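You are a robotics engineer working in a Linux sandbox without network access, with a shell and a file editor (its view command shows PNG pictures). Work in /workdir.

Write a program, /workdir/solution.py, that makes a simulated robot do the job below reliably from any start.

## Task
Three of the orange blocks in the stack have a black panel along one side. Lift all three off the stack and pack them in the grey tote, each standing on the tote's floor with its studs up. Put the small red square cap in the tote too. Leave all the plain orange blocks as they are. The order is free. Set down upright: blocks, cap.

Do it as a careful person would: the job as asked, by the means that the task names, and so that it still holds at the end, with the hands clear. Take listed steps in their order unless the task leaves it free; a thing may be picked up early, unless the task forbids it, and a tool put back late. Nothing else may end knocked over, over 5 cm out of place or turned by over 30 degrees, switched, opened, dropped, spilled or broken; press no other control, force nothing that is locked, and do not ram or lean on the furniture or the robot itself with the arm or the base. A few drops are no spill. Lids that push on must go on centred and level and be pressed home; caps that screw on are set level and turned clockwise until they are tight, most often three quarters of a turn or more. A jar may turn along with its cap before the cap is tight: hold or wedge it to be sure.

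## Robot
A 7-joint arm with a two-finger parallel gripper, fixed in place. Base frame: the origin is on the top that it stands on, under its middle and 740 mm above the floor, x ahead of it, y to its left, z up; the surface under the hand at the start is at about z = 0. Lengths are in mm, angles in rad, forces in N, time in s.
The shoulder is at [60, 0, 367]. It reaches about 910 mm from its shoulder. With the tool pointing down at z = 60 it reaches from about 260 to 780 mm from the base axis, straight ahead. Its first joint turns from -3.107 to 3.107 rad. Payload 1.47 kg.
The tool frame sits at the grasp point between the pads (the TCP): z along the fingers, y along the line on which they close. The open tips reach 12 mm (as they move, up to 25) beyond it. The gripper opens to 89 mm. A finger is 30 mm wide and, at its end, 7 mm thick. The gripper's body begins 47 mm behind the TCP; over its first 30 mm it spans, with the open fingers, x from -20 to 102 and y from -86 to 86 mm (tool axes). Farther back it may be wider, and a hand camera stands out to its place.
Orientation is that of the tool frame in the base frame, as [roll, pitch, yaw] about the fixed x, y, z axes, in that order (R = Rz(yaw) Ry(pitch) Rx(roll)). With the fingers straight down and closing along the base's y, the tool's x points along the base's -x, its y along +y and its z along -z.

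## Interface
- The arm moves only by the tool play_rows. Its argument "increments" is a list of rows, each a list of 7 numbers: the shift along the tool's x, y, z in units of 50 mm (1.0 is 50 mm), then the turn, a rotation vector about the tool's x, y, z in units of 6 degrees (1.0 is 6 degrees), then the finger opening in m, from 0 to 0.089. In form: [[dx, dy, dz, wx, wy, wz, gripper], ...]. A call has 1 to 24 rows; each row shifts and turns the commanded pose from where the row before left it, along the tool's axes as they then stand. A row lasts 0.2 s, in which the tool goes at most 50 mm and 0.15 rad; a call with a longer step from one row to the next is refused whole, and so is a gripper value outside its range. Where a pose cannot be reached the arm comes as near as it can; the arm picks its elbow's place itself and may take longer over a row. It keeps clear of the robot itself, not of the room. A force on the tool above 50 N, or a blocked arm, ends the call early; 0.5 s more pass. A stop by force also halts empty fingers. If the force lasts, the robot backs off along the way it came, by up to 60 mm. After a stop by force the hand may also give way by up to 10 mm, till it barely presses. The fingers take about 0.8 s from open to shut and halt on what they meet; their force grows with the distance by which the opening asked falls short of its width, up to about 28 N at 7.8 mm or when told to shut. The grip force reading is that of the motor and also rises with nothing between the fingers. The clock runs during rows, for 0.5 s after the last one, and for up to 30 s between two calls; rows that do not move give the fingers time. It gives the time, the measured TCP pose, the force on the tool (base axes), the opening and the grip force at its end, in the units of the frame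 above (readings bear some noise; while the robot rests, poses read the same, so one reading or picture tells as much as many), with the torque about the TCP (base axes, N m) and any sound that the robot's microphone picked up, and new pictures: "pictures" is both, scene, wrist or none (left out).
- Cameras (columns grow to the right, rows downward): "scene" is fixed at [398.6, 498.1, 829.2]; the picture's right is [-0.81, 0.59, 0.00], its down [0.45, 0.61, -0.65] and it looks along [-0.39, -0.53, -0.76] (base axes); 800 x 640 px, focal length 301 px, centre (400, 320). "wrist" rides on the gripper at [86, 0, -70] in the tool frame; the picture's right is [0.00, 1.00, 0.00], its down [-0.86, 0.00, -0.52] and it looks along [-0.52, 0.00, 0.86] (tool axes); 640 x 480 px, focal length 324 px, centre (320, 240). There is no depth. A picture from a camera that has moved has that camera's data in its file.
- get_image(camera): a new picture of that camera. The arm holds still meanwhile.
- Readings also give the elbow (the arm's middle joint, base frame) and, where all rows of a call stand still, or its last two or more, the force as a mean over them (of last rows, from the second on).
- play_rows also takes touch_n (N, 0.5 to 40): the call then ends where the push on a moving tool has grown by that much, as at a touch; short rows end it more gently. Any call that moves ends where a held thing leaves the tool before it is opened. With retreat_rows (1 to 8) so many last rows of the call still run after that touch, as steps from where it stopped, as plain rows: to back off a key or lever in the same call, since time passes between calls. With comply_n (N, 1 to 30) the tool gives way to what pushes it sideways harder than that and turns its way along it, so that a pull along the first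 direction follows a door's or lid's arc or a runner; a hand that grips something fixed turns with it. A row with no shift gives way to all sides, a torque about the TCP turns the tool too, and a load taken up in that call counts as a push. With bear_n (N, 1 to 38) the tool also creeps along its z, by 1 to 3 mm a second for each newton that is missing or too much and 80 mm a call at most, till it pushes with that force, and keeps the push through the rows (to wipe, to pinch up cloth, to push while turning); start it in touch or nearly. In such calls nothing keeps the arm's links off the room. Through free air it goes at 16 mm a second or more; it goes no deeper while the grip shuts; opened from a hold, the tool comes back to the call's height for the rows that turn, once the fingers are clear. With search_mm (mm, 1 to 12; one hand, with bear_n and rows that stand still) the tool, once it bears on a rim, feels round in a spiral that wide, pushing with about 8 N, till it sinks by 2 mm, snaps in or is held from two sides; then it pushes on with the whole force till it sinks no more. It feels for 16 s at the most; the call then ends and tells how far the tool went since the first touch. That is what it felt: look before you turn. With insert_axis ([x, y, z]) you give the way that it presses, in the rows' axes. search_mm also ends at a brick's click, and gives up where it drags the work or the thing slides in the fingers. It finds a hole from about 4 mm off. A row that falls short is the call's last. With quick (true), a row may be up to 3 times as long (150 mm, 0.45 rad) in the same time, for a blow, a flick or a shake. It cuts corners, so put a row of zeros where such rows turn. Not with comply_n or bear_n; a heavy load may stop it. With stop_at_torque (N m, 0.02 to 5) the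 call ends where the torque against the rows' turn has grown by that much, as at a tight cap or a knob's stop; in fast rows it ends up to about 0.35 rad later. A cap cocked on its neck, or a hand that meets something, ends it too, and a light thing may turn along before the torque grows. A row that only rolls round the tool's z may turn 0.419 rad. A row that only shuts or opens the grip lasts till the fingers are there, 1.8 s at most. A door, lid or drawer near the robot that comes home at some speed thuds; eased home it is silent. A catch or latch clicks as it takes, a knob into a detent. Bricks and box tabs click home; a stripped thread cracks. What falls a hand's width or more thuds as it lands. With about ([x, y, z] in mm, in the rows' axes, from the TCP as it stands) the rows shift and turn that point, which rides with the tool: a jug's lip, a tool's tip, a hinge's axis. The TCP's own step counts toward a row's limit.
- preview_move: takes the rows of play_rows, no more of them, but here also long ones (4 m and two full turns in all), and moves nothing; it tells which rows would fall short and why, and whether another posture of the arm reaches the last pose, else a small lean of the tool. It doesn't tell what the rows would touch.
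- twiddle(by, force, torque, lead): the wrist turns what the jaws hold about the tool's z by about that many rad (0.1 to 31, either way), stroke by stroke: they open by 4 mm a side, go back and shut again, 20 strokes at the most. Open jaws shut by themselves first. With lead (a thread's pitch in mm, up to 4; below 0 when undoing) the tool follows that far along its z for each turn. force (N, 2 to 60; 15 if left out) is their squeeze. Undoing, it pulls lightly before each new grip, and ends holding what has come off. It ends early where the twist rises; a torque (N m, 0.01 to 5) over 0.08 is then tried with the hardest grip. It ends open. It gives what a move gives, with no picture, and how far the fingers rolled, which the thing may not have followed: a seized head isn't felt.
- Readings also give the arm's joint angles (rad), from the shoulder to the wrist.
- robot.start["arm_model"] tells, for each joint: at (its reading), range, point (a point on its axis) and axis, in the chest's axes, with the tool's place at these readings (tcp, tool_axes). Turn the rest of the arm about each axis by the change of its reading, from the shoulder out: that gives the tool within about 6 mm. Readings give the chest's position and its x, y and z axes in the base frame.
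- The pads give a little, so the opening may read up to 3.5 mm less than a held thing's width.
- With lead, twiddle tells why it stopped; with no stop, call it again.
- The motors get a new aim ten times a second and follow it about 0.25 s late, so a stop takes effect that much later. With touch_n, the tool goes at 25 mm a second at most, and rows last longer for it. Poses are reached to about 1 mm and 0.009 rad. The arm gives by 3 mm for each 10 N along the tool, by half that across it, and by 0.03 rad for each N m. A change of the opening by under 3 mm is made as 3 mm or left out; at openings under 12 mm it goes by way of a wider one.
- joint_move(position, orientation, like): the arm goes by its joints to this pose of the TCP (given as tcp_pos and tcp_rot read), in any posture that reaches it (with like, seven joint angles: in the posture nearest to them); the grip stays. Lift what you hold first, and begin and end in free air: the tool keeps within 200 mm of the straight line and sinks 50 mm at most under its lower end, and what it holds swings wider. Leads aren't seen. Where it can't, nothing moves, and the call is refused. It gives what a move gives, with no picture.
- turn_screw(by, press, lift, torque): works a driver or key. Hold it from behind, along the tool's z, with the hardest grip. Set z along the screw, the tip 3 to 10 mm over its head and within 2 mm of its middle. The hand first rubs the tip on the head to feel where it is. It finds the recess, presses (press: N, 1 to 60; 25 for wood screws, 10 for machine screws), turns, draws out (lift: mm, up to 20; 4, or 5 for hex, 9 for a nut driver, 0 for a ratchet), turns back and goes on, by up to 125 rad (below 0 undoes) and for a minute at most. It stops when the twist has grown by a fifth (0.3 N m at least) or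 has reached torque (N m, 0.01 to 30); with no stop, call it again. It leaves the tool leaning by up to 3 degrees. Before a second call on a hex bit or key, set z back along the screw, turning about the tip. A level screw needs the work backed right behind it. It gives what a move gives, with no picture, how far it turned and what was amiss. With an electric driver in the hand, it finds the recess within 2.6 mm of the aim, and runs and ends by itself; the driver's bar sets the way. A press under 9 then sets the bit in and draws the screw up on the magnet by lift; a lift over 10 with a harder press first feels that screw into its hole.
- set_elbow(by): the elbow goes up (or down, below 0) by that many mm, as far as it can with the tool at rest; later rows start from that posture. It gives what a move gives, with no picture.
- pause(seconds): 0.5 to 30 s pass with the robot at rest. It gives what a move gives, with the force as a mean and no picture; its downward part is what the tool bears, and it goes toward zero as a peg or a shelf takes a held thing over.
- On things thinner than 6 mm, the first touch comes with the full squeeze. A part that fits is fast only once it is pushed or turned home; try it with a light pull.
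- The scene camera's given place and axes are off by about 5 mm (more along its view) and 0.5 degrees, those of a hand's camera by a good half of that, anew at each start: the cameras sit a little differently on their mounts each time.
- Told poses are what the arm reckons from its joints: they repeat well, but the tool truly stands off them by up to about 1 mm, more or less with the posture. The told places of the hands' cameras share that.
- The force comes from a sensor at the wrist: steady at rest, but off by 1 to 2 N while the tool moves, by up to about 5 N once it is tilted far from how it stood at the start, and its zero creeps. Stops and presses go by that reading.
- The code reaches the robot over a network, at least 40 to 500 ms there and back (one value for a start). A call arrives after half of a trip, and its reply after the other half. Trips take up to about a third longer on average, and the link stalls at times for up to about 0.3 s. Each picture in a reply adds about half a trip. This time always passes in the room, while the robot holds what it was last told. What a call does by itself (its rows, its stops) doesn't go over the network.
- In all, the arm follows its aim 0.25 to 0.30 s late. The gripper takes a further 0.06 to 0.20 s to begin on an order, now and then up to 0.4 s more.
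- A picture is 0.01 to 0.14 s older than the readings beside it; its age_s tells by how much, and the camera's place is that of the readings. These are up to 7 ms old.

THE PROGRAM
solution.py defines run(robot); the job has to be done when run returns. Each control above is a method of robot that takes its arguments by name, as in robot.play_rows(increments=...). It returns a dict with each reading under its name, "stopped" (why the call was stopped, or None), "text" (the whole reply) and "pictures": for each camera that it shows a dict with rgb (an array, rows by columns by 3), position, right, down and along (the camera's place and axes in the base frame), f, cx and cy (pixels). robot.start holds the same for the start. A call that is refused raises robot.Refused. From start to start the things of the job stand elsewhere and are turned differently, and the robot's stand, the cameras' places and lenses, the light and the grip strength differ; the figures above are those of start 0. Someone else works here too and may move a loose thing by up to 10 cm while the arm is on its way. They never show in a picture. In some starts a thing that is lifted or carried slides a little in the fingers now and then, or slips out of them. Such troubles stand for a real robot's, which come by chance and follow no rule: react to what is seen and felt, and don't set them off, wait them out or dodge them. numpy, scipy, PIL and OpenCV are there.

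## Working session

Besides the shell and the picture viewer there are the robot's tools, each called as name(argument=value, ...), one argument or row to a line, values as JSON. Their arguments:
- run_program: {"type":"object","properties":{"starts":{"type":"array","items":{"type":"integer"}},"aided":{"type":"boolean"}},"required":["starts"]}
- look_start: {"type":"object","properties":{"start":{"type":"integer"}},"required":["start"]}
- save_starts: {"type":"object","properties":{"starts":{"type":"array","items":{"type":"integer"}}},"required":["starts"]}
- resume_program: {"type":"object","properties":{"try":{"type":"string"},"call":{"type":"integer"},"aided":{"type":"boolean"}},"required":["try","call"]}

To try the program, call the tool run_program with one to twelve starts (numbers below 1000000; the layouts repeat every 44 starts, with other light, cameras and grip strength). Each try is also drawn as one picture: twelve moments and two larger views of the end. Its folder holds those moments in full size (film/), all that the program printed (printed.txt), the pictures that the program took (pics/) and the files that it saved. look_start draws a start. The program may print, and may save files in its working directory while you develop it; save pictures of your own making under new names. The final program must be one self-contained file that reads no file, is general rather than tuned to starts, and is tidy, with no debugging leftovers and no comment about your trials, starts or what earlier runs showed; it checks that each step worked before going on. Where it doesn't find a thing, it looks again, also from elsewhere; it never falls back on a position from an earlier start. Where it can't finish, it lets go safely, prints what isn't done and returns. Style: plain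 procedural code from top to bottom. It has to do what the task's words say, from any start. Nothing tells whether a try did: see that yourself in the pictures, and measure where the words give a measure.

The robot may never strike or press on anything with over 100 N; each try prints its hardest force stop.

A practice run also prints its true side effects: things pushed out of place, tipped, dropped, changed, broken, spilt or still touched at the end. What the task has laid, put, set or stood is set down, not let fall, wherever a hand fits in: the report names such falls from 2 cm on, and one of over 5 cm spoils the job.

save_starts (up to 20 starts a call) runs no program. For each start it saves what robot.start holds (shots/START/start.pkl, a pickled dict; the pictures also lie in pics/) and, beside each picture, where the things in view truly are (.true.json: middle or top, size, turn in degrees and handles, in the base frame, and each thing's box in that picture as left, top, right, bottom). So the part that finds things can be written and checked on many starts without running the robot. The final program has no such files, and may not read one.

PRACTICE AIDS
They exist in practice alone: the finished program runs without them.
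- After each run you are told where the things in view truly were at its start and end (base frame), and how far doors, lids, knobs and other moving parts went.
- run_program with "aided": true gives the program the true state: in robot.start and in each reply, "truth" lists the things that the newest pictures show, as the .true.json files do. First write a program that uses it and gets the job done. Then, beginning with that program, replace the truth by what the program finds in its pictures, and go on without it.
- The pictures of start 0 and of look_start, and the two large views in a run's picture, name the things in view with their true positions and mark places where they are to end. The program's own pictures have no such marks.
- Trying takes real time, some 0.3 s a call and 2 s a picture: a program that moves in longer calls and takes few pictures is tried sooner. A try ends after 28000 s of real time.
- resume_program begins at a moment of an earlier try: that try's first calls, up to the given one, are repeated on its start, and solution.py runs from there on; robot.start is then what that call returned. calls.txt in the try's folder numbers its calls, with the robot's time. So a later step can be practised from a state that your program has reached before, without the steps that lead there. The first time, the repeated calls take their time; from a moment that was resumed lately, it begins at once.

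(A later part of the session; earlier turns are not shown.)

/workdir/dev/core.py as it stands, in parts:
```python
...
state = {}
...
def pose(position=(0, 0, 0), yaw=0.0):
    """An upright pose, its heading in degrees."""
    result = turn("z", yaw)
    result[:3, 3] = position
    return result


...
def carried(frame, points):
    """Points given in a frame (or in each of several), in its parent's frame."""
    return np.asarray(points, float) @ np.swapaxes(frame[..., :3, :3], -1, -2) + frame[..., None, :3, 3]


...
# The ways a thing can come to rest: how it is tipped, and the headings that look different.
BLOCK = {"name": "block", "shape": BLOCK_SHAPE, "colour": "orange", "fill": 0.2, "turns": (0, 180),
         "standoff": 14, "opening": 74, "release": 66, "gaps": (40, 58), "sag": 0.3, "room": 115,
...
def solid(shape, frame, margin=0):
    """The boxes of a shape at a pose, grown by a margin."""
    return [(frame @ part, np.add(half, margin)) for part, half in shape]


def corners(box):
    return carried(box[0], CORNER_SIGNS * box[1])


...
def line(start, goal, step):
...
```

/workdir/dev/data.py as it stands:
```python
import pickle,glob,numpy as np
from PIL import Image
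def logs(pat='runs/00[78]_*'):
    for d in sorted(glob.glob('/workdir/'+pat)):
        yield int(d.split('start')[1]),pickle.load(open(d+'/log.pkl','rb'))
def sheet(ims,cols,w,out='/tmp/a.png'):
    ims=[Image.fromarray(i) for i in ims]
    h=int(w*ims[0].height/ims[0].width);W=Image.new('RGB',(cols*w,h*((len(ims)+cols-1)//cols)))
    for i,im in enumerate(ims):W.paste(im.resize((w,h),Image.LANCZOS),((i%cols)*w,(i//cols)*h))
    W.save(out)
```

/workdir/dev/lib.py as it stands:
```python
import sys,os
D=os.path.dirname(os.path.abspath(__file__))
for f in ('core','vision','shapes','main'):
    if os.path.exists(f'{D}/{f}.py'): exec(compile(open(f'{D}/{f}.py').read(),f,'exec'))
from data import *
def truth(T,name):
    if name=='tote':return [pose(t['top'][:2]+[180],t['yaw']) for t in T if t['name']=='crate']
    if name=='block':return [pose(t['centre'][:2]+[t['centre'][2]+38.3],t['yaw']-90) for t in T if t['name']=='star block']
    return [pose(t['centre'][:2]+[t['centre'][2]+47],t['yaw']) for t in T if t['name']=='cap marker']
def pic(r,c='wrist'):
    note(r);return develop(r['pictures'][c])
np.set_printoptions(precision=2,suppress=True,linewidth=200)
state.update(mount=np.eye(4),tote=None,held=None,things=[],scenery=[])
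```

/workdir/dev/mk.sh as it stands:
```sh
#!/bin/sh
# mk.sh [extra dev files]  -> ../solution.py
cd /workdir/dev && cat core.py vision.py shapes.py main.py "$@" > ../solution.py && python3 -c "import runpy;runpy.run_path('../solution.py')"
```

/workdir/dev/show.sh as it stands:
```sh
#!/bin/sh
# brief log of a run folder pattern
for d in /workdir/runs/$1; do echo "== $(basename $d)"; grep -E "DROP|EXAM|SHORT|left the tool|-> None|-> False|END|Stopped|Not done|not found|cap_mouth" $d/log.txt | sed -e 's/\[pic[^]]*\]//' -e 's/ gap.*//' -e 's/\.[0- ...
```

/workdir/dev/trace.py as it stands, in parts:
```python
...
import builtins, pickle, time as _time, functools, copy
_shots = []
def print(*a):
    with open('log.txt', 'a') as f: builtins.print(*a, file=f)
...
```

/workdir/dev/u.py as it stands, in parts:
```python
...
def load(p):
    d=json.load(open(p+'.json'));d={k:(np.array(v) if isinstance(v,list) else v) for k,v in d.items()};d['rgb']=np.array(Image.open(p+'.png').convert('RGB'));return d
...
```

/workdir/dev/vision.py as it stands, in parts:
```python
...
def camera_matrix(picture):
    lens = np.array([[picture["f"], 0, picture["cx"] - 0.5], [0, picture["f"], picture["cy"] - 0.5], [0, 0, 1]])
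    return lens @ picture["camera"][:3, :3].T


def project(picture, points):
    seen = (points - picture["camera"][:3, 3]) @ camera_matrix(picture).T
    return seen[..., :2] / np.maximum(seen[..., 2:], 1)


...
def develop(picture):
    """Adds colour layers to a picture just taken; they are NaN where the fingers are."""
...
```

```bash
cd /workdir/dev && ./show.sh '019*'; grep -A14 DROP ../runs/019_start2/log.txt | cut -c1-180 | head -70
```

```text
== 019_start2
   DROP block <714 -192 329 h177 t0> 0
   EXAM block [774 -62  50. ] got None False true ([746, -2, 51], 90)
   EXAM block [664 -12  50. ] got [ 7.453e+02 -6.000e-01  5.070e+01] 90 true ([746, -2, 51], 90)
   EXAM block [662  29.   50. ] got [679  34  63] 0 true ([680, 35, 64], 0)
   DROP block <338 181 169 h-2 t0> 0
227 c111 lower( block:stacked<500 -322 260 h-2 t0> <337 181 105 h-2 t0> 15) -> False
   EXAM block [318 181  50. ] got [357 181  67] 0 true ([358, 183, 68], 0)
   DROP block <525 -59 323 h108 t0> 0
   EXAM block [ 515 -119   50. ] got [ 518 -105   63] 0 true ([519, -104, 64], 0)
   DROP cap <283 -137 142 h58 t0> 0
   EXAM cap [ 283 -138.    50. ] got [ 282 -138   47. ] 0 true ([283, -138, 47], 0)
END ['block:packed<340 298 105 h-2 t0> x2', 'block:packed<356 180 105 h177 t0> x2', 'block:packed<334 62 105 h-2 t0> x3', 'cap:packed<390 296 199 h177
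   DROP block <714.1 -192.7 329.4 h177.5 t0> 0.0
71 c44 fit_thing([pic13 pic14 pic15] block:fallen<714.1 -192.7 329.4 h177.5 t0> [674.1  37.4 130. ] False) -> [0.56 <734.1 -36.9 50.7 h-19.0 t90>] gap 88.8 [1.0s]
   EXAM block [774.1 -62.6  50. ] got None False true ([746.0, -2.0, 51.0], 90)
85 c54 fit_thing([pic16 pic17 pic18] block:fallen<714.1 -192.7 329.4 h177.5 t0> [674.1  87.4  50. ] False) -> [0.54 <733.0 -36.8 50.7 h-18.8 t90>] gap 88.8 [0.6s]
85 c54 has_panel([pic16 pic17 pic18] <733.0 -36.8 50.7 h-18.8 t90>) -> True gap 88.8 [0.0s]
   EXAM block [664.1 -12.6  50. ] got [ 7.453e+02 -6.000e-01  5.070e+01] 90 true ([746.0, -2.0, 51.0], 90)
85 c54 locate( block:fallen<714.1 -192.7 329.4 h177.5 t0>) -> True gap 88.8 [2.3s]
85 c54 plan_move(block:fallen<733.0 -36.8 50.7 h-18.8 t90>) -> [<733.0 -36.8 50.7 h161.2 t90> <50.5 -22.0 16.5 h-153.4 t90> <662.1 -11.7 113.5 h160.0 t27>] gap 88.8 [1.9s]
108 c59 grasp( block:fallen<733.0 -36.8 50.7 h161.2 t90> <50.5 -22.0 16.5 h-153.4 t90>) -> True gap 53.7 [0.0s]
   STOP 62 [619.6, 17.6, 138.7] 53.7 [0.5, 0.6, -0.7] stopped in row 5: the force on the tool changed by as much as was aske []
122 c62 lower( block:fallen<733.0 -36.8 50.7 h161.2 t90> <662.1 -11.7 113.5 h160.0 t27> 50) -> True gap 53.7 [0.0s]
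132 c69 fit_tote([pic19] <346.6 180.6 180.0 h87.9 t0>) -> [<346.7 180.7 180.0 h87.9 t0> 1.00 <0.0 -0.0 0.0 h0.0 t0>] gap 88.8 [0.1s]
147 c82 fit_thing([pic22 pic23 pic24] block:fallen<662.9 -11.0 113.5 h160.0 t0> [702.9   9.   70. ] False) -> [0.41 <679.5 34.1 101.6 h159.5 t0>] gap 88.8 [0.6s]
147 c82 has_panel([pic22 pic23 pic24] <679.5 34.1 101.6 h159.5 t0>) -> True gap 88.8 [0.0s]
   EXAM block [662.9  29.   50. ] got [679.5  34.1  63.4] 0 true ([680.0, 35.0, 64.0], 0)
--
   DROP block <338.3 181.2 169.7 h-2.0 t0> 0.0
227 c111 lower( block:stacked<500.7 -322.9 260.6 h-2.3 t0> <337.5 181.0 105.6 h-2.1 t0> 15) -> False gap 0.0 [0.0s]
245 c126 fit_thing([pic31 pic32 pic33] block:fallen<338.3 181.2 169.7 h-2.0 t0> [318.4 171.4  50. ] False) -> [0.61 <357.6 181.9 105.6 h168.5 t0>] gap 88.8 [0.7s]
245 c126 has_panel([pic31 pic32 pic33] <357.6 181.9 105.6 h168.5 t0>) -> True gap 88.8 [0.0s]
   EXAM block [318.4 181.4  50. ] got [357.6 181.9  67.4] 0 true ([358.0, 183.0, 68.0], 0)
245 c126 locate( block:fallen<338.3 181.2 169.7 h-2.0 t0>) -> True gap 88.8 [1.1s]
245 c126 plan_move(block:fallen<357.6 181.9 105.6 h168.5 t0>) -> [<357.6 181.9 105.6 h168.5 t0> <50.5 4.9 26.6 h-90.0 t165> <355.5 180.4 105.6 h177.9 t0>] gap 88.8 [0.1s]
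262 c131 grasp( block:fallen<357.6 181.9 105.6 h168.5 t0> <50.5 4.9 26.6 h-90.0 t165>) -> True gap 53.2 [0.0s]
268 c134 tote_in_place(pic34) -> True gap 53.2 [0.0s]
   STOP 135 [305.5, 177.6, 132.7] 53.2 [0.1, 0.2, -1.8] stopped in row 12: the force on the tool changed by as much as was ask []
278 c135 lower( block:fallen<357.6 181.9 105.6 h168.5 t0> <355.5 180.4 105.6 h177.9 t0> 15) -> True gap 53.2 [0.0s]
287 c142 fit_tote([pic35] <346.5 180.7 180.0 h87.9 t0>) -> [<346.6 180.4 180.0 h87.9 t0> 1.00 <0.0 -0.0 0.0 h0.0 t0>] gap 88.3 [0.1s]
287 c142 refit([pic35] block:packed<356.2 180.6 105.6 h177.7 t0> <356.2 180.6 105.6 h177.7 t0>) -> <355.7 180.4 105.6 h178.4 t0> gap 88.3 [0.0s]
287 c142 refit([pic35] block:packed<334.6 62.5 105.6 h-2.0 t0> <334.6 62.5 105.6 h-2.0 t0>) -> <333.7 58.7 105.6 h-1.4 t0> gap 88.3 [0.0s]
290 c144 fit_stacked(pic36 <497.8 -425.9 260.6 h-2.8 t0>) -> <497.5 -425.6 260.6 h-2.9 t0> gap 88.3 [0.0s]
--
   DROP block <525.9 -59.3 323.5 h108.2 t0> 0.0
328 c167 fit_thing([pic39 pic40 pic41] block:fallen<525.9 -59.3 323.5 h108.2 t0> [495.7 -99.4  90. ] False) -> [0.45 <518.3 -105.3 101.6 h127.8 t0>] gap 88.8 [0.6s]
328 c167 has_panel([pic39 pic40 pic41] <518.3 -105.3 101.6 h127.8 t0>) -> True gap 88.8 [0.0s]
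   EXAM block [ 515.7 -119.4   50. ] got [ 518.3 -105.3   63.4] 0 true ([519.0, -104.0, 64.0], 0)
328 c167 locate( block:fallen<525.9 -59.3 323.5 h108.2 t0>) -> True gap 88.8 [1.0s]
328 c167 plan_move(block:fallen<518.3 -105.3 101.6 h127.8 t0>) -> [<518.3 -105.3 101.6 h-52.2 t0> <50.5 0.0 23.5 h-90.0 t180> <342.0 298.7 105.6 h-2.1 t0>] gap 88.8 [0.1s]
346 c172 grasp( block:fallen<518.3 -105.3 101.6 h-52.2 t0> <50.5 0.0 23.5 h-90.0 t180>) -> True gap 53.7 [0.0s]
356 c175 tote_in_place(pic42) -> True gap 52.9 [0.0s]
   STOP 176 [391.4, 296.3, 142.1] 50.0 [0.2, 0.3, -1.5] stopped in row 12: the force on the tool changed by as much as was ask []
365 c176 lower( block:fallen<518.3 -105.3 101.6 h-52.2 t0> <342.0 298.7 105.6 h-2.1 t0> 15) -> True gap 50.0 [0.0s]
375 c183 fit_tote([pic43] <346.6 180.4 180.0 h87.9 t0>) -> [<346.4 180.7 180.0 h87.9 t0> 1.00 <-0.0 0.0 -0.0 h0.0 t0>] gap 88.8 [0.1s]
375 c183 refit([pic43] block:packed<340.7 298.2 105.6 h-2.1 t0> <340.7 298.2 105.6 h-2.1 t0>) -> <342.5 300.8 105.6 h-2.2 t0> gap 88.8 [0.0s]
375 c183 refit([pic43] block:packed<356.2 180.6 105.6 h177.7 t0> <356.2 180.6 105.6 h177.7 t0>) -> <355.8 181.1 105.6 h178.7 t0> gap 88.8 [0.0s]
375 c183 refit([pic43] block:packed<334.6 62.5 105.6 h-2.0 t0> <334.6 62.5 105.6 h-2.0 t0>) -> <333.4 58.4 105.6 h-0.8 t0> gap 88.8 [0.0s]
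379 c186 refit([pic44] cap:standing<283.5 -138.4 94.0 h58.2 t0> <283.5 -138.4 94.0 h58.2 t0>) -> <283.4 -138.5 94.0 h57.9 t0> gap 88.8 [0.0s]
--
   DROP cap <283.0 -137.9 142.4 h58.1 t0> 0.0
417 c208 fit_thing([pic48 pic49 pic50] cap:fallen<283.0 -137.9 142.4 h58.1 t0> [ 273.2 -138.    50. ] False) -> [0.36 <282.9 -138.7 94.0 h-32.7 t0>] gap 88.8 [0.1s]
   EXAM cap [ 283.2 -138.    50. ] got [ 282.9 -138.7   47. ] 0 true ([283.0, -138.0, 47.0], 0)
417 c208 locate( cap:fallen<283.0 -137.9 142.4 h58.1 t0>) -> True gap 88.8 [0.6s]
417 c208 plan_move(cap:fallen<282.9 -138.7 94.0 h-32.7 t0>) -> [<282.9 -138.7 94.0 h57.3 t0> <39.0 -3.0 -11.5 h-90.0 t165> <391.2 296.3 199.6 h177.9 t0>] gap 88.8 [0.2s]
436 c213 grasp( cap:fallen<282.9 -138.7 94.0 h57.3 t0> <39.0 -3.0 -11.5 h-90.0 t165>) -> True gap 8.1 [0.0s]
448 c217 tote_in_place(pic51) -> True gap 8.1 [0.0s]
448 c217 refit([pic51] cap:fallen<282.9 -138.7 94.0 h57.3 t0> <391.2 296.2 309.3 h178.0 t0> [2]) -> <391.2 296.2 309.8 h178.0 t0> gap 8.1 [0.0s]
   STOP 218 [352.0, 300.6, 188.7] 8.1 [-0.1, 0.4, 0.8] stopped in row 6: the force on the tool changed by as much as was aske []
454 c218 lower( cap:fallen<282.9 -138.7 94.0 h57.3 t0> <391.2 296.3 199.6 h177.9 t0> -0.45) -> True gap 8.1 [0.0s]
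463 c225 fit_tote([pic52] <346.4 180.7 180.0 h87.9 t0>) -> [<346.4 180.3 180.0 h87.9 t0> 1.00 <-0.0 0.0 -0.0 h0.0 t0>] gap 88.8 [0.1s]
463 c225 refit([pic52] block:packed<340.7 298.2 105.6 h-2.1 t0> <340.7 298.2 105.6 h-2.1 t0>) -> <342.1 300.9 105.6 h-1.8 t0> gap 88.8 [0.0s]
463 c225 refit([pic52] block:packed<356.2 180.6 105.6 h177.7 t0> <356.2 180.6 105.6 h177.7 t0>) -> <355.5 180.5 105.6 h178.8 t0> gap 88.8 [0.0s]
463 c225 refit([pic52] block:packed<334.6 62.5 105.6 h-2.0 t0> <334.6 62.5 105.6 h-2.0 t0>) -> <333.2 57.7 105.6 h-0.8 t0> gap 88.8 [0.0s]
463 c225 refit([pic52] cap:packed<390.8 296.2 199.6 h177.9 t0> <390.8 296.2 199.6 h177.9 t0>) -> <391.0 296.8 199.6 h177.6 t0> gap 88.8 [0.0s]
```

View /workdir/runs/019_start2/film.png

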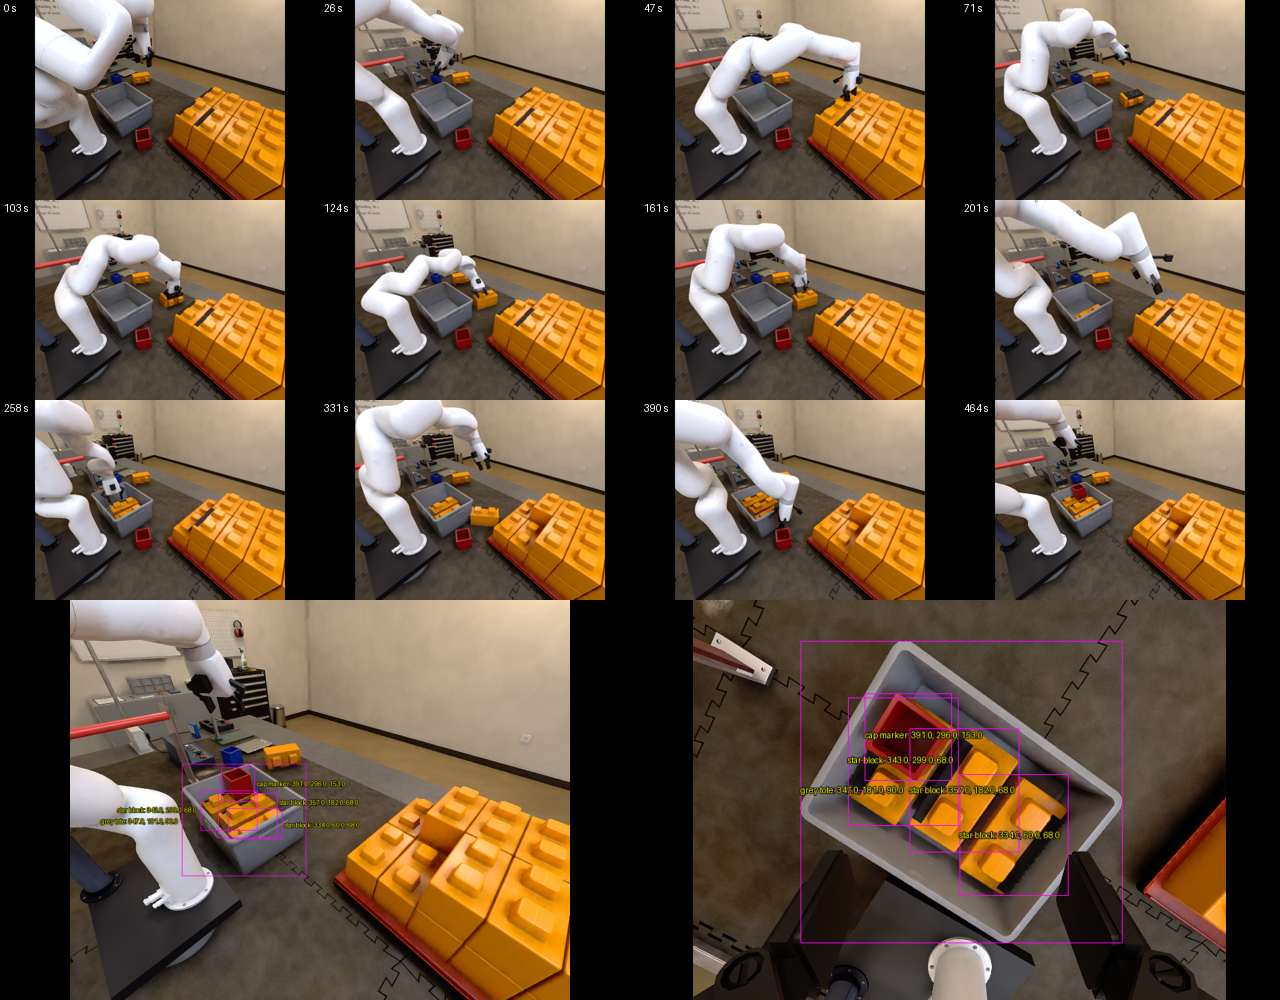

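```bash
cd /workdir/runs/018_start6 && sed -n 8,22p log.txt | cut -c1-200; sed -n 58,66p calls.txt; cd ..; grep -l "held thing left" */printed.txt */log.txt 2>/dev/null; ls; grep -h -B2 -A3 "held thing left" 00*/printed.txt | cut -c1-260 | head -40
```

```text
35 c18 fit_thing([pic0 pic1 pic2 pic3 pic4] cap:NoneNone [ 380. -800.   55.] True) -> [0.70 <382.2 -852.4 94.0 h27.2 t0>] gap 88.7 [0.1s]
39 c20 refit([pic9] cap:standing<776.2 375.2 94.0 h59.3 t0> <776.2 375.2 94.0 h59.3 t0>) -> <777.5 376.1 94.0 h58.6 t0> gap 88.7 [0.0s]
39 c20 locate( cap:standing<776.2 375.2 94.0 h59.3 t0>) -> True gap 88.7 [0.1s]
43 c22 fit_stacked(pic10 <346.0 573.8 260.6 h177.4 t0>) -> <346.5 573.5 260.6 h177.3 t0> gap 88.7 [0.0s]
43 c22 locate( block:stacked<346.0 573.8 260.6 h177.4 t0>) -> True gap 88.7 [0.1s]
43 c22 plan_block(block:stacked<346.5 573.5 260.6 h177.3 t0>) -> [<346.5 573.5 260.6 h-2.7 t0> <50.5 0.0 23.5 h90.0 t180> <453.9 -22.6 105.6 h14.8 t0>] gap 88.7 [0.2s]
43 c22 lifted(<397.0 571.1 284.1 h87.3 t180> 69.00) -> <397.0 571.1 353.1 h87.3 t180> gap 88.7 [0.0s]
43 c22 route(block:stacked<346.5 573.5 260.6 h-2.7 t0> <50.5 0.0 23.5 h90.0 t180> <397.0 571.1 353.1 h87.3 t180> <502.7 -9.8 340.1 h104.8 t180>) -> list26 gap 88.7 [0.3s]
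55 c26 grasp( block:stacked<346.5 573.5 260.6 h-2.7 t0> <50.5 0.0 23.5 h90.0 t180>) -> True gap 52.8 [0.0s]
64 c30 tote_in_place(pic11) -> True gap 49.2 [0.0s]
   STOP 31 [501.7, -9.1, 144.4] 49.2 [0.2, -0.4, -2.0] stopped in row 11: the force on the tool changed by as much as was ask []
73 c31 lower( block:stacked<346.5 573.5 260.6 h-2.7 t0> <453.9 -22.6 105.6 h14.8 t0> 15) -> True gap 49.2 [0.0s]
83 c37 fit_tote([pic12] <432.5 93.8 180.0 h104.8 t0>) -> [<432.8 94.0 180.0 h104.8 t0> 1.00 <-0.0 0.0 -0.0 h0.0 t0>] gap 88.3 [0.1s]
83 c37 refit([pic12] block:packed<452.9 -22.2 105.6 h15.0 t0> <452.9 -22.2 105.6 h15.0 t0>) -> <453.8 -23.8 105.6 h15.0 t0> gap 88.3 [0.0s]
86 c39 fit_stacked(pic13 <141.6 583.2 260.6 h177.4 t0>) -> <141.0 582.7 260.6 h177.3 t0> gap 88.7 [0.0s]
58 136.6 s play_rows
59 139.2 s play_rows
60 141.0 s play_rows
61 143.2 s play_rows
62 144.7 s play_rows
63 148.0 s joint_move
64 148.2 s get_image
65 151.6 s joint_move
66 151.9 s get_image
007_start1/printed.txt
008_start11/log.txt
008_start18/log.txt
008_start5/log.txt
015_start11/log.txt
016_start55/log.txt
018_start6/log.txt
003_start2
004_start4
005_start4
006_start4
007_start0
007_start1
007_start4
007_start6
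008_start10
008_start11
008_start14
008_start17
008_start18
008_start2
008_start24
008_start27
008_start3
008_start5
008_start7
008_start8
009_start10
009_start14
009_start17
009_start18
009_start27
009_start4
009_start5
009_start7
011_start0
011_start11
011_start20
012_start0
013_start5
014_start11
015_start11
016_start55
017_start55
018_start1
018_start4
018_start6
019_start2
gripped 66.3 gap 53.0 20.8 off [-1. -0. -0.] yaw -0 tilt 0
lifted 69.4 gap 53.0 20.9 off [-1. -0.  0.] yaw -0 tilt 0
  STOP out 71.7 [557.7, -221.6, 322.5] 0.0 stopped in row 6: the held thing left the tool; the commanded pose is now the measured one ['heard: thud']
  q [-0.258  0.023  0.295  1.967 -0.007  1.155 -0.541] [ 0.03  0.02  0.    1.96 -0.    1.16 -0.54]
hover 83.0 gap 0.0 14.9 off [  70.  175. -215.] yaw 1 tilt 0
LOST
```

```bash
cd /workdir/dev && sed -i 's/"fill": 0.2/"fill": 0.1/' core.py && sed -i 's/^_shots = \[\]/_shots = []; np.set_printoptions(suppress=True)/' trace.py && ./mk.sh trace.py
```

```text
(no output)
```

run_program(
  starts=[3,5,7,8,9,10,11,12,13,14,15,16],
  aided=true,
)

```text
start 3: the program ran to its end; ended at 280 s after 121 calls; force stops 0; side effects: none; picture: runs/020_start3/film.png
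truly, at the start (base frame, mm): star block middle [707.0, -333.0, 222.0], turned 87.0 degrees; crate top [621.0, 174.0, 4.0], turned 139.0 degrees; star block middle [502.0, -323.0, 222.0], turned 87.0 degrees; star block middle [498.0, -426.0, 222.0], turned 87.0 degrees; cap marker middle [235.0, -150.0, 47.0], turned 180.0 degrees; block middle [503.0, -323.0, 121.0], turned 87.0 degrees; block middle [498.0, -426.0, 121.0], turned 87.0 degrees; block middle [707.0, -332.0, 121.0], turned 87.0 degrees; block middle [703.0, -436.0, 222.0], turned 87.0 degrees; block middle [493.0, -529.0, 222.0], turned 87.0 degrees
truly, at the end (base frame, mm): star block middle [615.0, 261.0, 68.0], turned -131.0 degrees; crate top [621.0, 174.0, 4.0], turned 139.0 degrees; star block middle [714.0, 107.0, 68.0], turned -41.0 degrees; star block middle [534.0, 166.0, 68.0], turned -130.0 degrees; cap marker middle [495.0, 199.0, 153.0], turned -130.0 degrees; grey tote middle [621.0, 174.0, 90.0], turned 139.0 degrees

start 5: the program ran to its end; ended at 261 s after 117 calls; force stops 0; side effects: none; picture: runs/020_start5/film.png
truly, at the start (base frame, mm): star block middle [807.0, -333.0, 222.0], turned 87.0 degrees; crate top [503.0, 358.0, 4.0], turned -77.0 degrees; star block middle [602.0, -323.0, 222.0], turned 87.0 degrees; star block middle [598.0, -426.0, 222.0], turned 87.0 degrees; cap marker middle [278.0, -35.0, 47.0], turned -59.0 degrees; block middle [603.0, -323.0, 121.0], turned 87.0 degrees
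truly, at the end (base frame, mm): star block middle [551.0, 433.0, 68.0], turned -167.0 degrees; crate top [503.0, 358.0, 4.0], turned -77.0 degrees; star block middle [519.0, 249.0, 68.0], turned -77.0 degrees; star block middle [431.0, 406.0, 68.0], turned -167.0 degrees; cap marker middle [420.0, 453.0, 153.0], turned -78.0 degrees; grey tote middle [503.0, 358.0, 90.0], turned -77.0 degrees

start 7: the program ran to its end; ended at 231 s after 93 calls; force stops 0; side effects: none; picture: runs/020_start7/film.png
truly, at the start (base frame, mm): star block middle [683.0, 456.0, 222.0], turned 177.0 degrees; crate top [254.0, 390.0, 4.0], turned 135.0 degrees; star block middle [673.0, 252.0, 222.0], turned 177.0 degrees; star block middle [776.0, 247.0, 222.0], turned 177.0 degrees; cap marker middle [473.0, -283.0, 47.0], turned -80.0 degrees
truly, at the end (base frame, mm): star block middle [346.0, 314.0, 68.0], turned 135.0 degrees; star block middle [246.0, 385.0, 68.0], turned -45.0 degrees; star block middle [163.0, 469.0, 68.0], turned -45.0 degrees; cap marker middle [129.0, 433.0, 153.0], turned -45.0 degrees; grey tote middle [254.0, 390.0, 90.0], turned 135.0 degrees

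start 8: the program ran to its end; ended at 217 s after 97 calls; force stops 0; side effects: none; picture: runs/020_start8/film.png
truly, at the start (base frame, mm): star block middle [807.0, -333.0, 222.0], turned 87.0 degrees; crate top [586.0, 216.0, 4.0], turned -1.0 degrees; star block middle [602.0, -323.0, 222.0], turned 87.0 degrees; star block middle [598.0, -426.0, 222.0], turned 87.0 degrees; cap marker middle [251.0, -89.0, 47.0], turned 105.0 degrees; grey tote middle [586.0, 216.0, 90.0], turned -1.0 degrees
truly, at the end (base frame, mm): star block middle [651.0, 153.0, 68.0], turned 89.0 degrees; crate top [586.0, 216.0, 4.0], turned -1.0 degrees; star block middle [475.0, 208.0, 68.0], turned -1.0 degrees; star block middle [651.0, 277.0, 68.0], turned 89.0 degrees; cap marker middle [600.0, 279.0, 153.0], turned -90.0 degrees; grey tote middle [586.0, 216.0, 90.0], turned -1.0 degrees

start 9: the program ran to its end; ended at 211 s after 93 calls; force stops 0; side effects: none; picture: runs/020_start9/film.png
truly, at the start (base frame, mm): star block middle [807.0, -333.0, 222.0], turned 87.0 degrees; crate top [668.0, 101.0, 4.0], turned -38.0 degrees; star block middle [602.0, -323.0, 222.0], turned 87.0 degrees; star block middle [598.0, -426.0, 222.0], turned 87.0 degrees; cap marker middle [277.0, -367.0, 47.0], turned -143.0 degrees; block middle [603.0, -323.0, 121.0], turned 87.0 degrees; block middle [598.0, -426.0, 121.0], turned 87.0 degrees; block middle [593.0, -529.0, 222.0], turned 87.0 degrees
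truly, at the end (base frame, mm): star block middle [656.0, 190.0, 68.0], turned -127.0 degrees; crate top [668.0, 101.0, 4.0], turned -38.0 degrees; star block middle [764.0, 42.0, 68.0], turned 142.0 degrees; star block middle [583.0, 91.0, 68.0], turned -127.0 degrees; cap marker middle [543.0, 120.0, 153.0], turned -37.0 degrees; grey tote middle [668.0, 101.0, 90.0], turned -38.0 degrees

start 10: the program ran to its end; ended at 233 s after 95 calls; force stops 0; side effects: none; picture: runs/020_start10/film.png
truly, at the start (base frame, mm): star block middle [594.0, 123.0, 222.0], turned 132.0 degrees; crate top [245.0, 432.0, 4.0], turned 179.0 degrees; star block middle [442.0, -15.0, 222.0], turned 132.0 degrees; star block middle [512.0, -91.0, 222.0], turned 132.0 degrees; cap marker middle [211.0, -293.0, 47.0], turned 138.0 degrees; grey tote middle [245.0, 432.0, 90.0], turned 179.0 degrees
truly, at the end (base frame, mm): star block middle [357.0, 420.0, 68.0], turned 179.0 degrees; crate top [245.0, 432.0, 4.0], turned 179.0 degrees; star block middle [187.0, 496.0, 68.0], turned 89.0 degrees; star block middle [184.0, 369.0, 68.0], turned -91.0 degrees; cap marker middle [135.0, 371.0, 153.0], turned -91.0 degrees; grey tote middle [245.0, 432.0, 90.0], turned 179.0 degrees

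start 11: the program ran to its end; ended at 228 s after 93 calls; force stops 0; side effects: none; picture: runs/020_start11/film.png
truly, at the start (base frame, mm): star block middle [806.0, -19.0, 222.0], turned 132.0 degrees; crate top [399.0, 242.0, 4.0], turned -158.0 degrees; star block middle [654.0, -156.0, 222.0], turned 132.0 degrees; star block middle [724.0, -232.0, 222.0], turned 132.0 degrees; cap marker middle [242.0, -320.0, 47.0], turned -100.0 degrees; block middle [654.0, -156.0, 121.0], turned 132.0 degrees; grey tote middle [399.0, 242.0, 90.0], turned -158.0 degrees
truly, at the end (base frame, mm): star block middle [298.0, 190.0, 68.0], turned 22.0 degrees; crate top [399.0, 242.0, 4.0], turned -158.0 degrees; star block middle [435.0, 322.0, 68.0], turned 112.0 degrees; star block middle [481.0, 206.0, 68.0], turned 112.0 degrees; cap marker middle [527.0, 228.0, 153.0], turned 111.0 degrees; grey tote middle [399.0, 242.0, 90.0], turned -158.0 degrees

start 12: the program ran to its end; ended at 242 s after 92 calls; force stops 0; side effects: none; picture: runs/020_start12/film.png
truly, at the start (base frame, mm): star block middle [707.0, -333.0, 222.0], turned 87.0 degrees; crate top [421.0, 102.0, 4.0], turned 147.0 degrees; star block middle [502.0, -323.0, 222.0], turned 87.0 degrees; star block middle [498.0, -426.0, 222.0], turned 87.0 degrees; cap marker middle [257.0, -290.0, 47.0], turned 97.0 degrees; block middle [493.0, -529.0, 222.0], turned 87.0 degrees; block middle [503.0, -323.0, 121.0], turned 87.0 degrees; block middle [498.0, -426.0, 121.0], turned 87.0 degrees; block middle [492.0, -529.0, 121.0], turned 87.0 degrees; block middle [488.0, -632.0, 222.0], turned 87.0 degrees; block middle [703.0, -436.0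, 222.0], turned 87.0 degrees
truly, at the end (base frame, mm): star block middle [439.0, 15.0, 68.0], turned 57.0 degrees; crate top [421.0, 102.0, 4.0], turned 147.0 degrees; star block middle [324.0, 156.0, 68.0], turned 147.0 degrees; star block middle [507.0, 120.0, 68.0], turned 57.0 degrees; cap marker middle [550.0, 94.0, 153.0], turned -123.0 degrees; grey tote middle [421.0, 102.0, 90.0], turned 147.0 degrees

start 13: the program ran to its end; ended at 210 s after 93 calls; force stops 0; side effects: none; picture: runs/020_start13/film.png
truly, at the start (base frame, mm): star block middle [807.0, -333.0, 222.0], turned 87.0 degrees; crate top [542.0, 118.0, 4.0], turned 12.0 degrees; star block middle [602.0, -323.0, 222.0], turned 87.0 degrees; star block middle [598.0, -426.0, 222.0], turned 87.0 degrees; cap marker middle [234.0, -418.0, 47.0], turned 171.0 degrees; grey tote middle [542.0, 118.0, 90.0], turned 12.0 degrees
truly, at the end (base frame, mm): star block middle [615.0, 70.0, 68.0], turned 101.0 degrees; crate top [542.0, 118.0, 4.0], turned 12.0 degrees; star block middle [433.0, 86.0, 68.0], turned 12.0 degrees; star block middle [589.0, 190.0, 68.0], turned 101.0 degrees; cap marker middle [639.0, 201.0, 153.0], turned 102.0 degrees; grey tote middle [542.0, 118.0, 90.0], turned 12.0 degrees

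start 14: the program ran to its end; ended at 202 s after 93 calls; force stops 0; side effects: none; picture: runs/020_start14/film.png
truly, at the start (base frame, mm): star block middle [144.0, 583.0, 222.0], turned -93.0 degrees; crate top [452.0, 123.0, 4.0], turned -21.0 degrees; star block middle [348.0, 573.0, 222.0], turned -93.0 degrees; star block middle [353.0, 676.0, 222.0], turned -93.0 degrees; cap marker middle [833.0, 272.0, 47.0], turned 12.0 degrees; grey tote middle [452.0, 123.0, 90.0], turned -21.0 degrees
truly, at the end (base frame, mm): star block middle [486.0, 41.0, 68.0], turned -111.0 degrees; crate top [452.0, 123.0, 4.0], turned -21.0 degrees; star block middle [532.0, 157.0, 68.0], turned 68.0 degrees; star block middle [344.0, 155.0, 68.0], turned -22.0 degrees; cap marker middle [439.0, 62.0, 153.0], turned 69.0 degrees; grey tote middle [452.0, 123.0, 90.0], turned -21.0 degrees

start 15: the program ran to its end; ended at 558 s after 324 calls; force stops 0; side effects: star blockf2 tipped; star blockf2 was dropped, not set down; star block was let fall 20 cm into its place; star block was let fall 2 cm into its place; picture: runs/020_start15/film.png
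truly, at the start (base frame, mm): star block middle [735.0, 264.0, 222.0], turned 132.0 degrees; crate top [370.0, 569.0, 4.0], turned -92.0 degrees; star block middle [584.0, 127.0, 222.0], turned 132.0 degrees; star block middle [653.0, 50.0, 222.0], turned 132.0 degrees; cap marker middle [293.0, 60.0, 47.0], turned -156.0 degrees
truly, at the end (base frame, mm): star block middle [552.0, 428.0, 64.0], turned -3.0 degrees; crate top [369.0, 569.0, 4.0], turned -93.0 degrees; star block middle [374.0, 457.0, 68.0], turned -93.0 degrees; star block middle [653.0, 53.0, 222.0], turned 132.0 degrees; cap marker middle [323.0, 459.0, 153.0], turned -93.0 degrees; grey tote middle [369.0, 569.0, 90.0], turned -93.0 degrees
truly, parts that move: match timer power switch turns from -10 (shut) to 10 (open) degrees: -10 at the start, -10 to -10 on the way, -10 at the end

start 16: the program ran to its end; ended at 363 s after 152 calls; force stops 0; side effects: none; picture: runs/020_start16/film.png
truly, at the start (base frame, mm): star block middle [707.0, -333.0, 222.0], turned 87.0 degrees; crate top [389.0, 213.0, 4.0], turned 23.0 degrees; star block middle [502.0, -323.0, 222.0], turned 87.0 degrees; star block middle [498.0, -426.0, 222.0], turned 87.0 degrees; cap marker middle [276.0, -127.0, 47.0], turned 93.0 degrees; block middle [503.0, -323.0, 121.0], turned 87.0 degrees; block middle [498.0, -426.0, 121.0], turned 87.0 degrees; block middle [493.0, -529.0, 222.0], turned 87.0 degrees; block middle [703.0, -436.0, 222.0], turned 87.0 degrees; block middle [707.0, -332.0, 121.0], turned 87.0 degrees
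truly, at the end (base frame, mm): star block middle [290.0, 164.0, 68.0], turned 23.0 degrees; crate top [388.0, 216.0, 4.0], turned 23.0 degrees; star block middle [420.0, 296.0, 68.0], turned 112.0 degrees; star block middle [469.0, 181.0, 68.0], turned 112.0 degrees; cap marker middle [515.0, 198.0, 153.0], turned -68.0 degrees; grey tote middle [388.0, 216.0, 90.0], turned 23.0 degrees
```

```bash
cd /workdir/dev && ./show.sh '020*' | grep -v END | uniq | head -70; grep -B3 -A12 -m1 "left the tool" ../runs/020_start15/log.txt | cut -c1-200
```

```text
== 020_start10
== 020_start11
== 020_start12
== 020_start13
== 020_start14
== 020_start15
   STOP 29 [612, 323, 357] 0 [0, 0, -0] stopped in row 6: the held thing left the tool; the commanded pose is  []
   SHORT 29 <612 323 357 h132 t165> goal <436 577 343 h177 t165> [ 0.557  0.569  0.098  1.199 -0.321  1.356 -1.606]
   EXAM block [556 411 100. ] got [554 427  63] 180 true ([552, 428, 64], 179)
71 c41 plan_move(block:fallen<554 427 25 h87 t180>) -> None
   EXAM block [554 397 100. ] got [554 427  63] 180 true ([552, 428, 64], 179)
85 c52 plan_move(block:fallen<554 427 25 h87 t180>) -> None
   EXAM block [554 397 100. ] got [554 427  63] 180 true ([552, 428, 64], 179)
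102 c63 plan_move(block:fallen<554 427 25 h87 t180>) -> None
   EXAM block [554 397 100. ] got [554 427  63] 180 true ([552, 428, 64], 179)
117 c74 plan_move(block:fallen<554 427 25 h87 t180>) -> None
   EXAM block [554 397 100. ] got [554 427  63] 180 true ([552, 428, 64], 179)
132 c85 plan_move(block:fallen<554 427 25 h87 t180>) -> None
   STOP 111 [614, 16, 352] 0 [0, 0, 0] stopped in row 6: the held thing left the tool; the commanded pose is  []
   SHORT 111 <614 16 352 h-48 t180> goal <614 15 353 h-48 t180> [ 0.037  0.272 -0.007  1.623 -0.003  1.244  0.871]
201 c115 fit_stacked(pic40 <652 49 260 h-138 t0>) -> None
203 c117 fit_stacked(pic41 <652 49 260 h-138 t0>) -> None
205 c119 fit_stacked(pic42 <652 49 260 h-138 t0>) -> None
   EXAM block [1052 -100  150. ] got None False true ([653, 53, 222], 0)
   EXAM block [182 949  50. ] got [196.  948  50] 90 true ([374, 457, 68], 0)
249 c150 plan_move(block:fallen<209 912 50 h20 t90>) -> None
   EXAM block [161 940  50. ] got None False true ([374, 457, 68], 0)
   EXAM block [171 930  50. ] got None False true ([374, 457, 68], 0)
323 c198 locate( block:fallen<209 912 50 h20 t90>) -> False
349 c212 has_panel( <209 912 50 h20 t90>) -> False
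   EXAM block [221 960  50. ] got None False true ([374, 457, 68], 0)
   EXAM block [171 930  50. ] got None False true ([374, 457, 68], 0)
400 c243 locate( block:fallen<209 912 50 h20 t90>) -> False
425 c257 has_panel( <209 913 50 h20 t90>) -> False
   EXAM block [221 960  50. ] got None False true ([374, 457, 68], 0)
   EXAM block [171 930  50. ] got None False true ([374, 457, 68], 0)
472 c288 locate( block:fallen<209 912 50 h20 t90>) -> False
   EXAM block [211 960  50. ] got [195 948  50] 90 true ([374, 457, 68], 0)
499 c302 plan_move(block:fallen<209 912 50 h20 t90>) -> None
Not done: 2 of the panelled blocks not standing in the tote.
== 020_start16
   STOP 46 [551, -326, 331] 0 [0, 0, -0] stopped in row 5: the held thing left the tool; the commanded pose is  []
   SHORT 46 <551 -326 331 h87 t180> goal <551 -326 353 h87 t180> [-0.585  0.412 -0.002  1.484 -0.003  1.248 -2.11 ]
   STOP 56 [489, -214, 353] 3 [-0, 0, 0] stopped in row 6: the held thing left the tool; the commanded pose is  []
   SHORT 56 <489 -214 353 h87 t180> goal <376 273 340 h-67 t180> [-0.539  0.017  0.077  1.944  0.003  1.178 -1.988]
   EXAM block [399 -61  50. ] got [428   5  50] 90 true ([429, 7, 51], 90)
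   EXAM block [728 -92  50. ] got [689 -94  63] 0 true ([689, -92, 64], 0)
== 020_start3
202 c84 refit( cap:standing<235 -150 94 h-0 t0> <235 -150 94 h-0 t0>) -> None
202 c84 grasp( cap:standing<235 -150 94 h-0 t0> <39 -5 -8 h90 t155>) -> False
213 c89 refit( cap:standing<235 -150 94 h-0 t0> <235 -150 94 h-0 t0>) -> None
   EXAM cap [295 -90  50. ] got [297 -92  47. ] 0 true ([297, -91, 47], 0)
== 020_start5
   STOP 29 [755, -26, 460] 0 [-2, 0, -0] stopped in row 21: the held thing left the tool; the commanded pose is ['heard: thud']
   SHORT 29 <755 -26 460 h-51 t135> goal <523 471 348 h95 t136> [-0.063  0.351  0.183  1.478 -0.785  0.853  1.319]
   EXAM block [818 -43  50. ] got [807 -31  63] 0 true ([807, -33, 64], 0)
== 020_start7
== 020_start8
== 020_start9
40 c23 locate( block:stacked<735.3 264.0 260.6 h42.0 t0>) -> True gap 88.8 [0.1s]
40 c23 plan_move(block:stacked<734.7 263.6 260.6 h42.2 t0>) -> [<734.7 263.6 260.6 h-137.8 t0> <50.5 4.9 26.6 h-90.0 t165> <434.3 628.0 105.6 h-92.6 t0>] gap 88.8 [0.4s]
52 c27 grasp( block:stacked<734.7 263.6 260.6 h-137.8 t0> <50.5 4.9 26.6 h-90.0 t165>) -> True gap 53.1 [0.0s]
   STOP 29 [612.0, 323.2, 357.1] 0.0 [0.7, 0.5, -0.1] stopped in row 6: the held thing left the tool; the commanded pose is  []
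   SHORT 29 <612.0 323.2 357.1 h132.4 t165> goal <436.9 577.3 343.2 h177.4 t165> [ 0.557  0.569  0.098  1.199 -0.321  1.356 -1.606]
71 c41 fit_thing([pic13 pic14 pic15] block:fallen<646.0 361.0 330.7 h-137.5 t0> [566.1 461.1 110. ] False) -> [0.45 <554.1 427.5 25.4 h87.2 t180>] gap 88.8 [0.6s]
71 c41 has_panel([pic13 pic14 pic15] <554.1 427.5 25.4 h87.2 t180>) -> True gap 88.8 [0.0s]
   EXAM block [556.1 411.1 100. ] got [554.1 427.5  63.6] 180 true ([552.0, 428.0, 64.0], 179)
71 c41 locate( block:fallen<646.0 361.0 330.7 h-137.5 t0>) -> True gap 88.8 [1.1s]
71 c41 plan_move(block:fallen<554.1 427.5 25.4 h87.2 t180>) -> None gap 88.8 [1.9s]
85 c52 fit_thing([pic18 pic19 pic20] block:fallen<554.1 427.5 25.4 h87.2 t180> [564.1 457.5 110. ] False) -> [0.44 <554.3 427.5 25.4 h87.3 t180>] gap 88.8 [0.6s]
85 c52 has_panel([pic18 pic19 pic20] <554.3 427.5 25.4 h87.3 t180>) -> True gap 88.8 [0.0s]
   EXAM block [554.1 397.5 100. ] got [554.3 427.5  63.6] 180 true ([552.0, 428.0, 64.0], 179)
85 c52 locate( block:fallen<554.1 427.5 25.4 h87.2 t180>) -> True gap 88.8 [1.0s]
85 c52 plan_move(block:fallen<554.3 427.5 25.4 h87.3 t180>) -> None gap 88.8 [2.0s]
102 c63 fit_thing([pic23 pic24 pic25] block:fallen<554.3 427.5 25.4 h87.3 t180> [564.3 467.5 110. ] False) -> [0.49 <554.2 427.4 25.4 h87.3 t180>] gap 88.8 [0.6s]
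```

View /workdir/runs/020_start15/film.png

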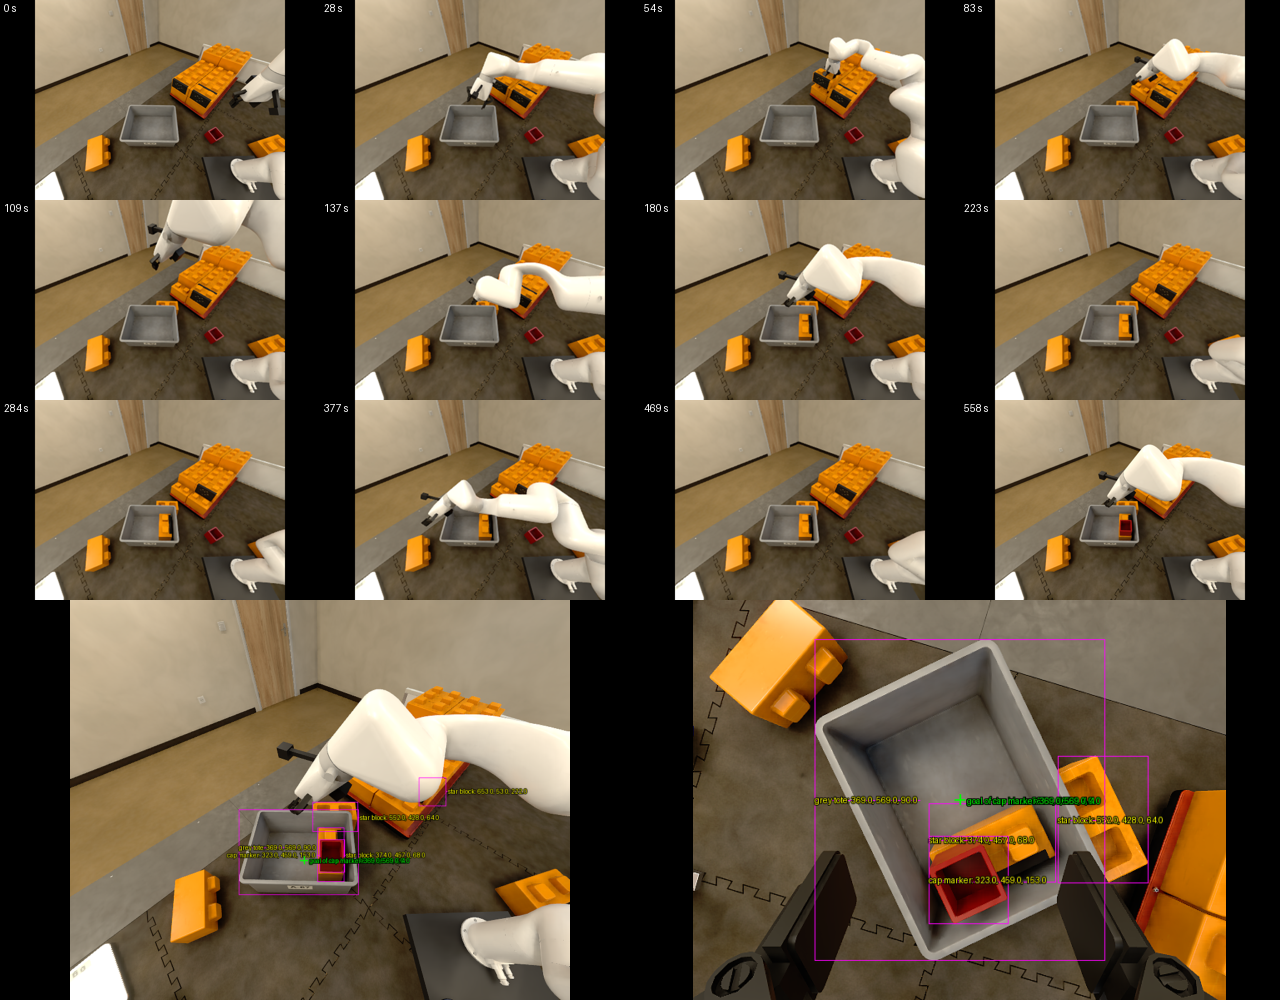

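```bash
cd /workdir/dev && cat >> lib.py <<'E'
def shots(run):
    """(picture, state, truth) for each snapshot of a traced run"""
    d=glob.glob(f'/workdir/runs/{run}')[0];S=pickle.load(open(d+'/shots.pkl','rb'))
    F=sorted(glob.glob(d+'/pics/*_wrist.png'));F=F[len(F)-len(S):]
    def get(i):
        r,st=S[i];state.update(st);p=dict(r['pictures']['wrist']);p['rgb']=np.array(Image.open(F[i]).convert('RGB'))
        state['truth']=r.get('truth');return develop(p)
    get.n=len(S);get.files=F
    return get
def flat(p,frame,reach,cell):
    corner = carried(frame, [(-reach * cell, -reach * cell, 0)])[0] - p["camera"][:3, 3]
    warp = camera_matrix(p) @ np.column_stack([cell * frame[:3, 0], cell * frame[:3, 1], corner])
    return cv2.warpPerspective(p['rgb'], warp, (2 * reach + 1,) * 2, flags=cv2.INTER_CUBIC | cv2.WARP_INVERSE_MAP)
def draw(p,shape,frame,col=(0,255,0),im=None):
    im=p['rgb'].copy() if im is None else im
    for b in solid(shape,frame):
        q=project(p,corners(b))
        for i,j in itertools.combinations(range(8),2):
            if bin(i^j).count('1')==1:cv2.line(im,tuple(int(v) for v in q[i]),tuple(int(v) for v in q[j]),col,1,cv2.LINE_AA)
    return im
E
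python3 - <<'E'
from lib import *
g=shots('020_start15');print(g.n,len(g.files))
f=pose((552,428,127),87.2)
ims=[]
for i in (13,14,15):
    im=flat(g(i),f,240,.5)
    for k in range(0,481,20):cv2.line(im,(k,0),(k,8+8*(k%100==40)),(0,255,0));cv2.line(im,(0,k),(8+8*(k%100==40),k),(0,255,0))
    ims.append(im)
sheet(ims,3,481)
E
```

```text
119 119
```

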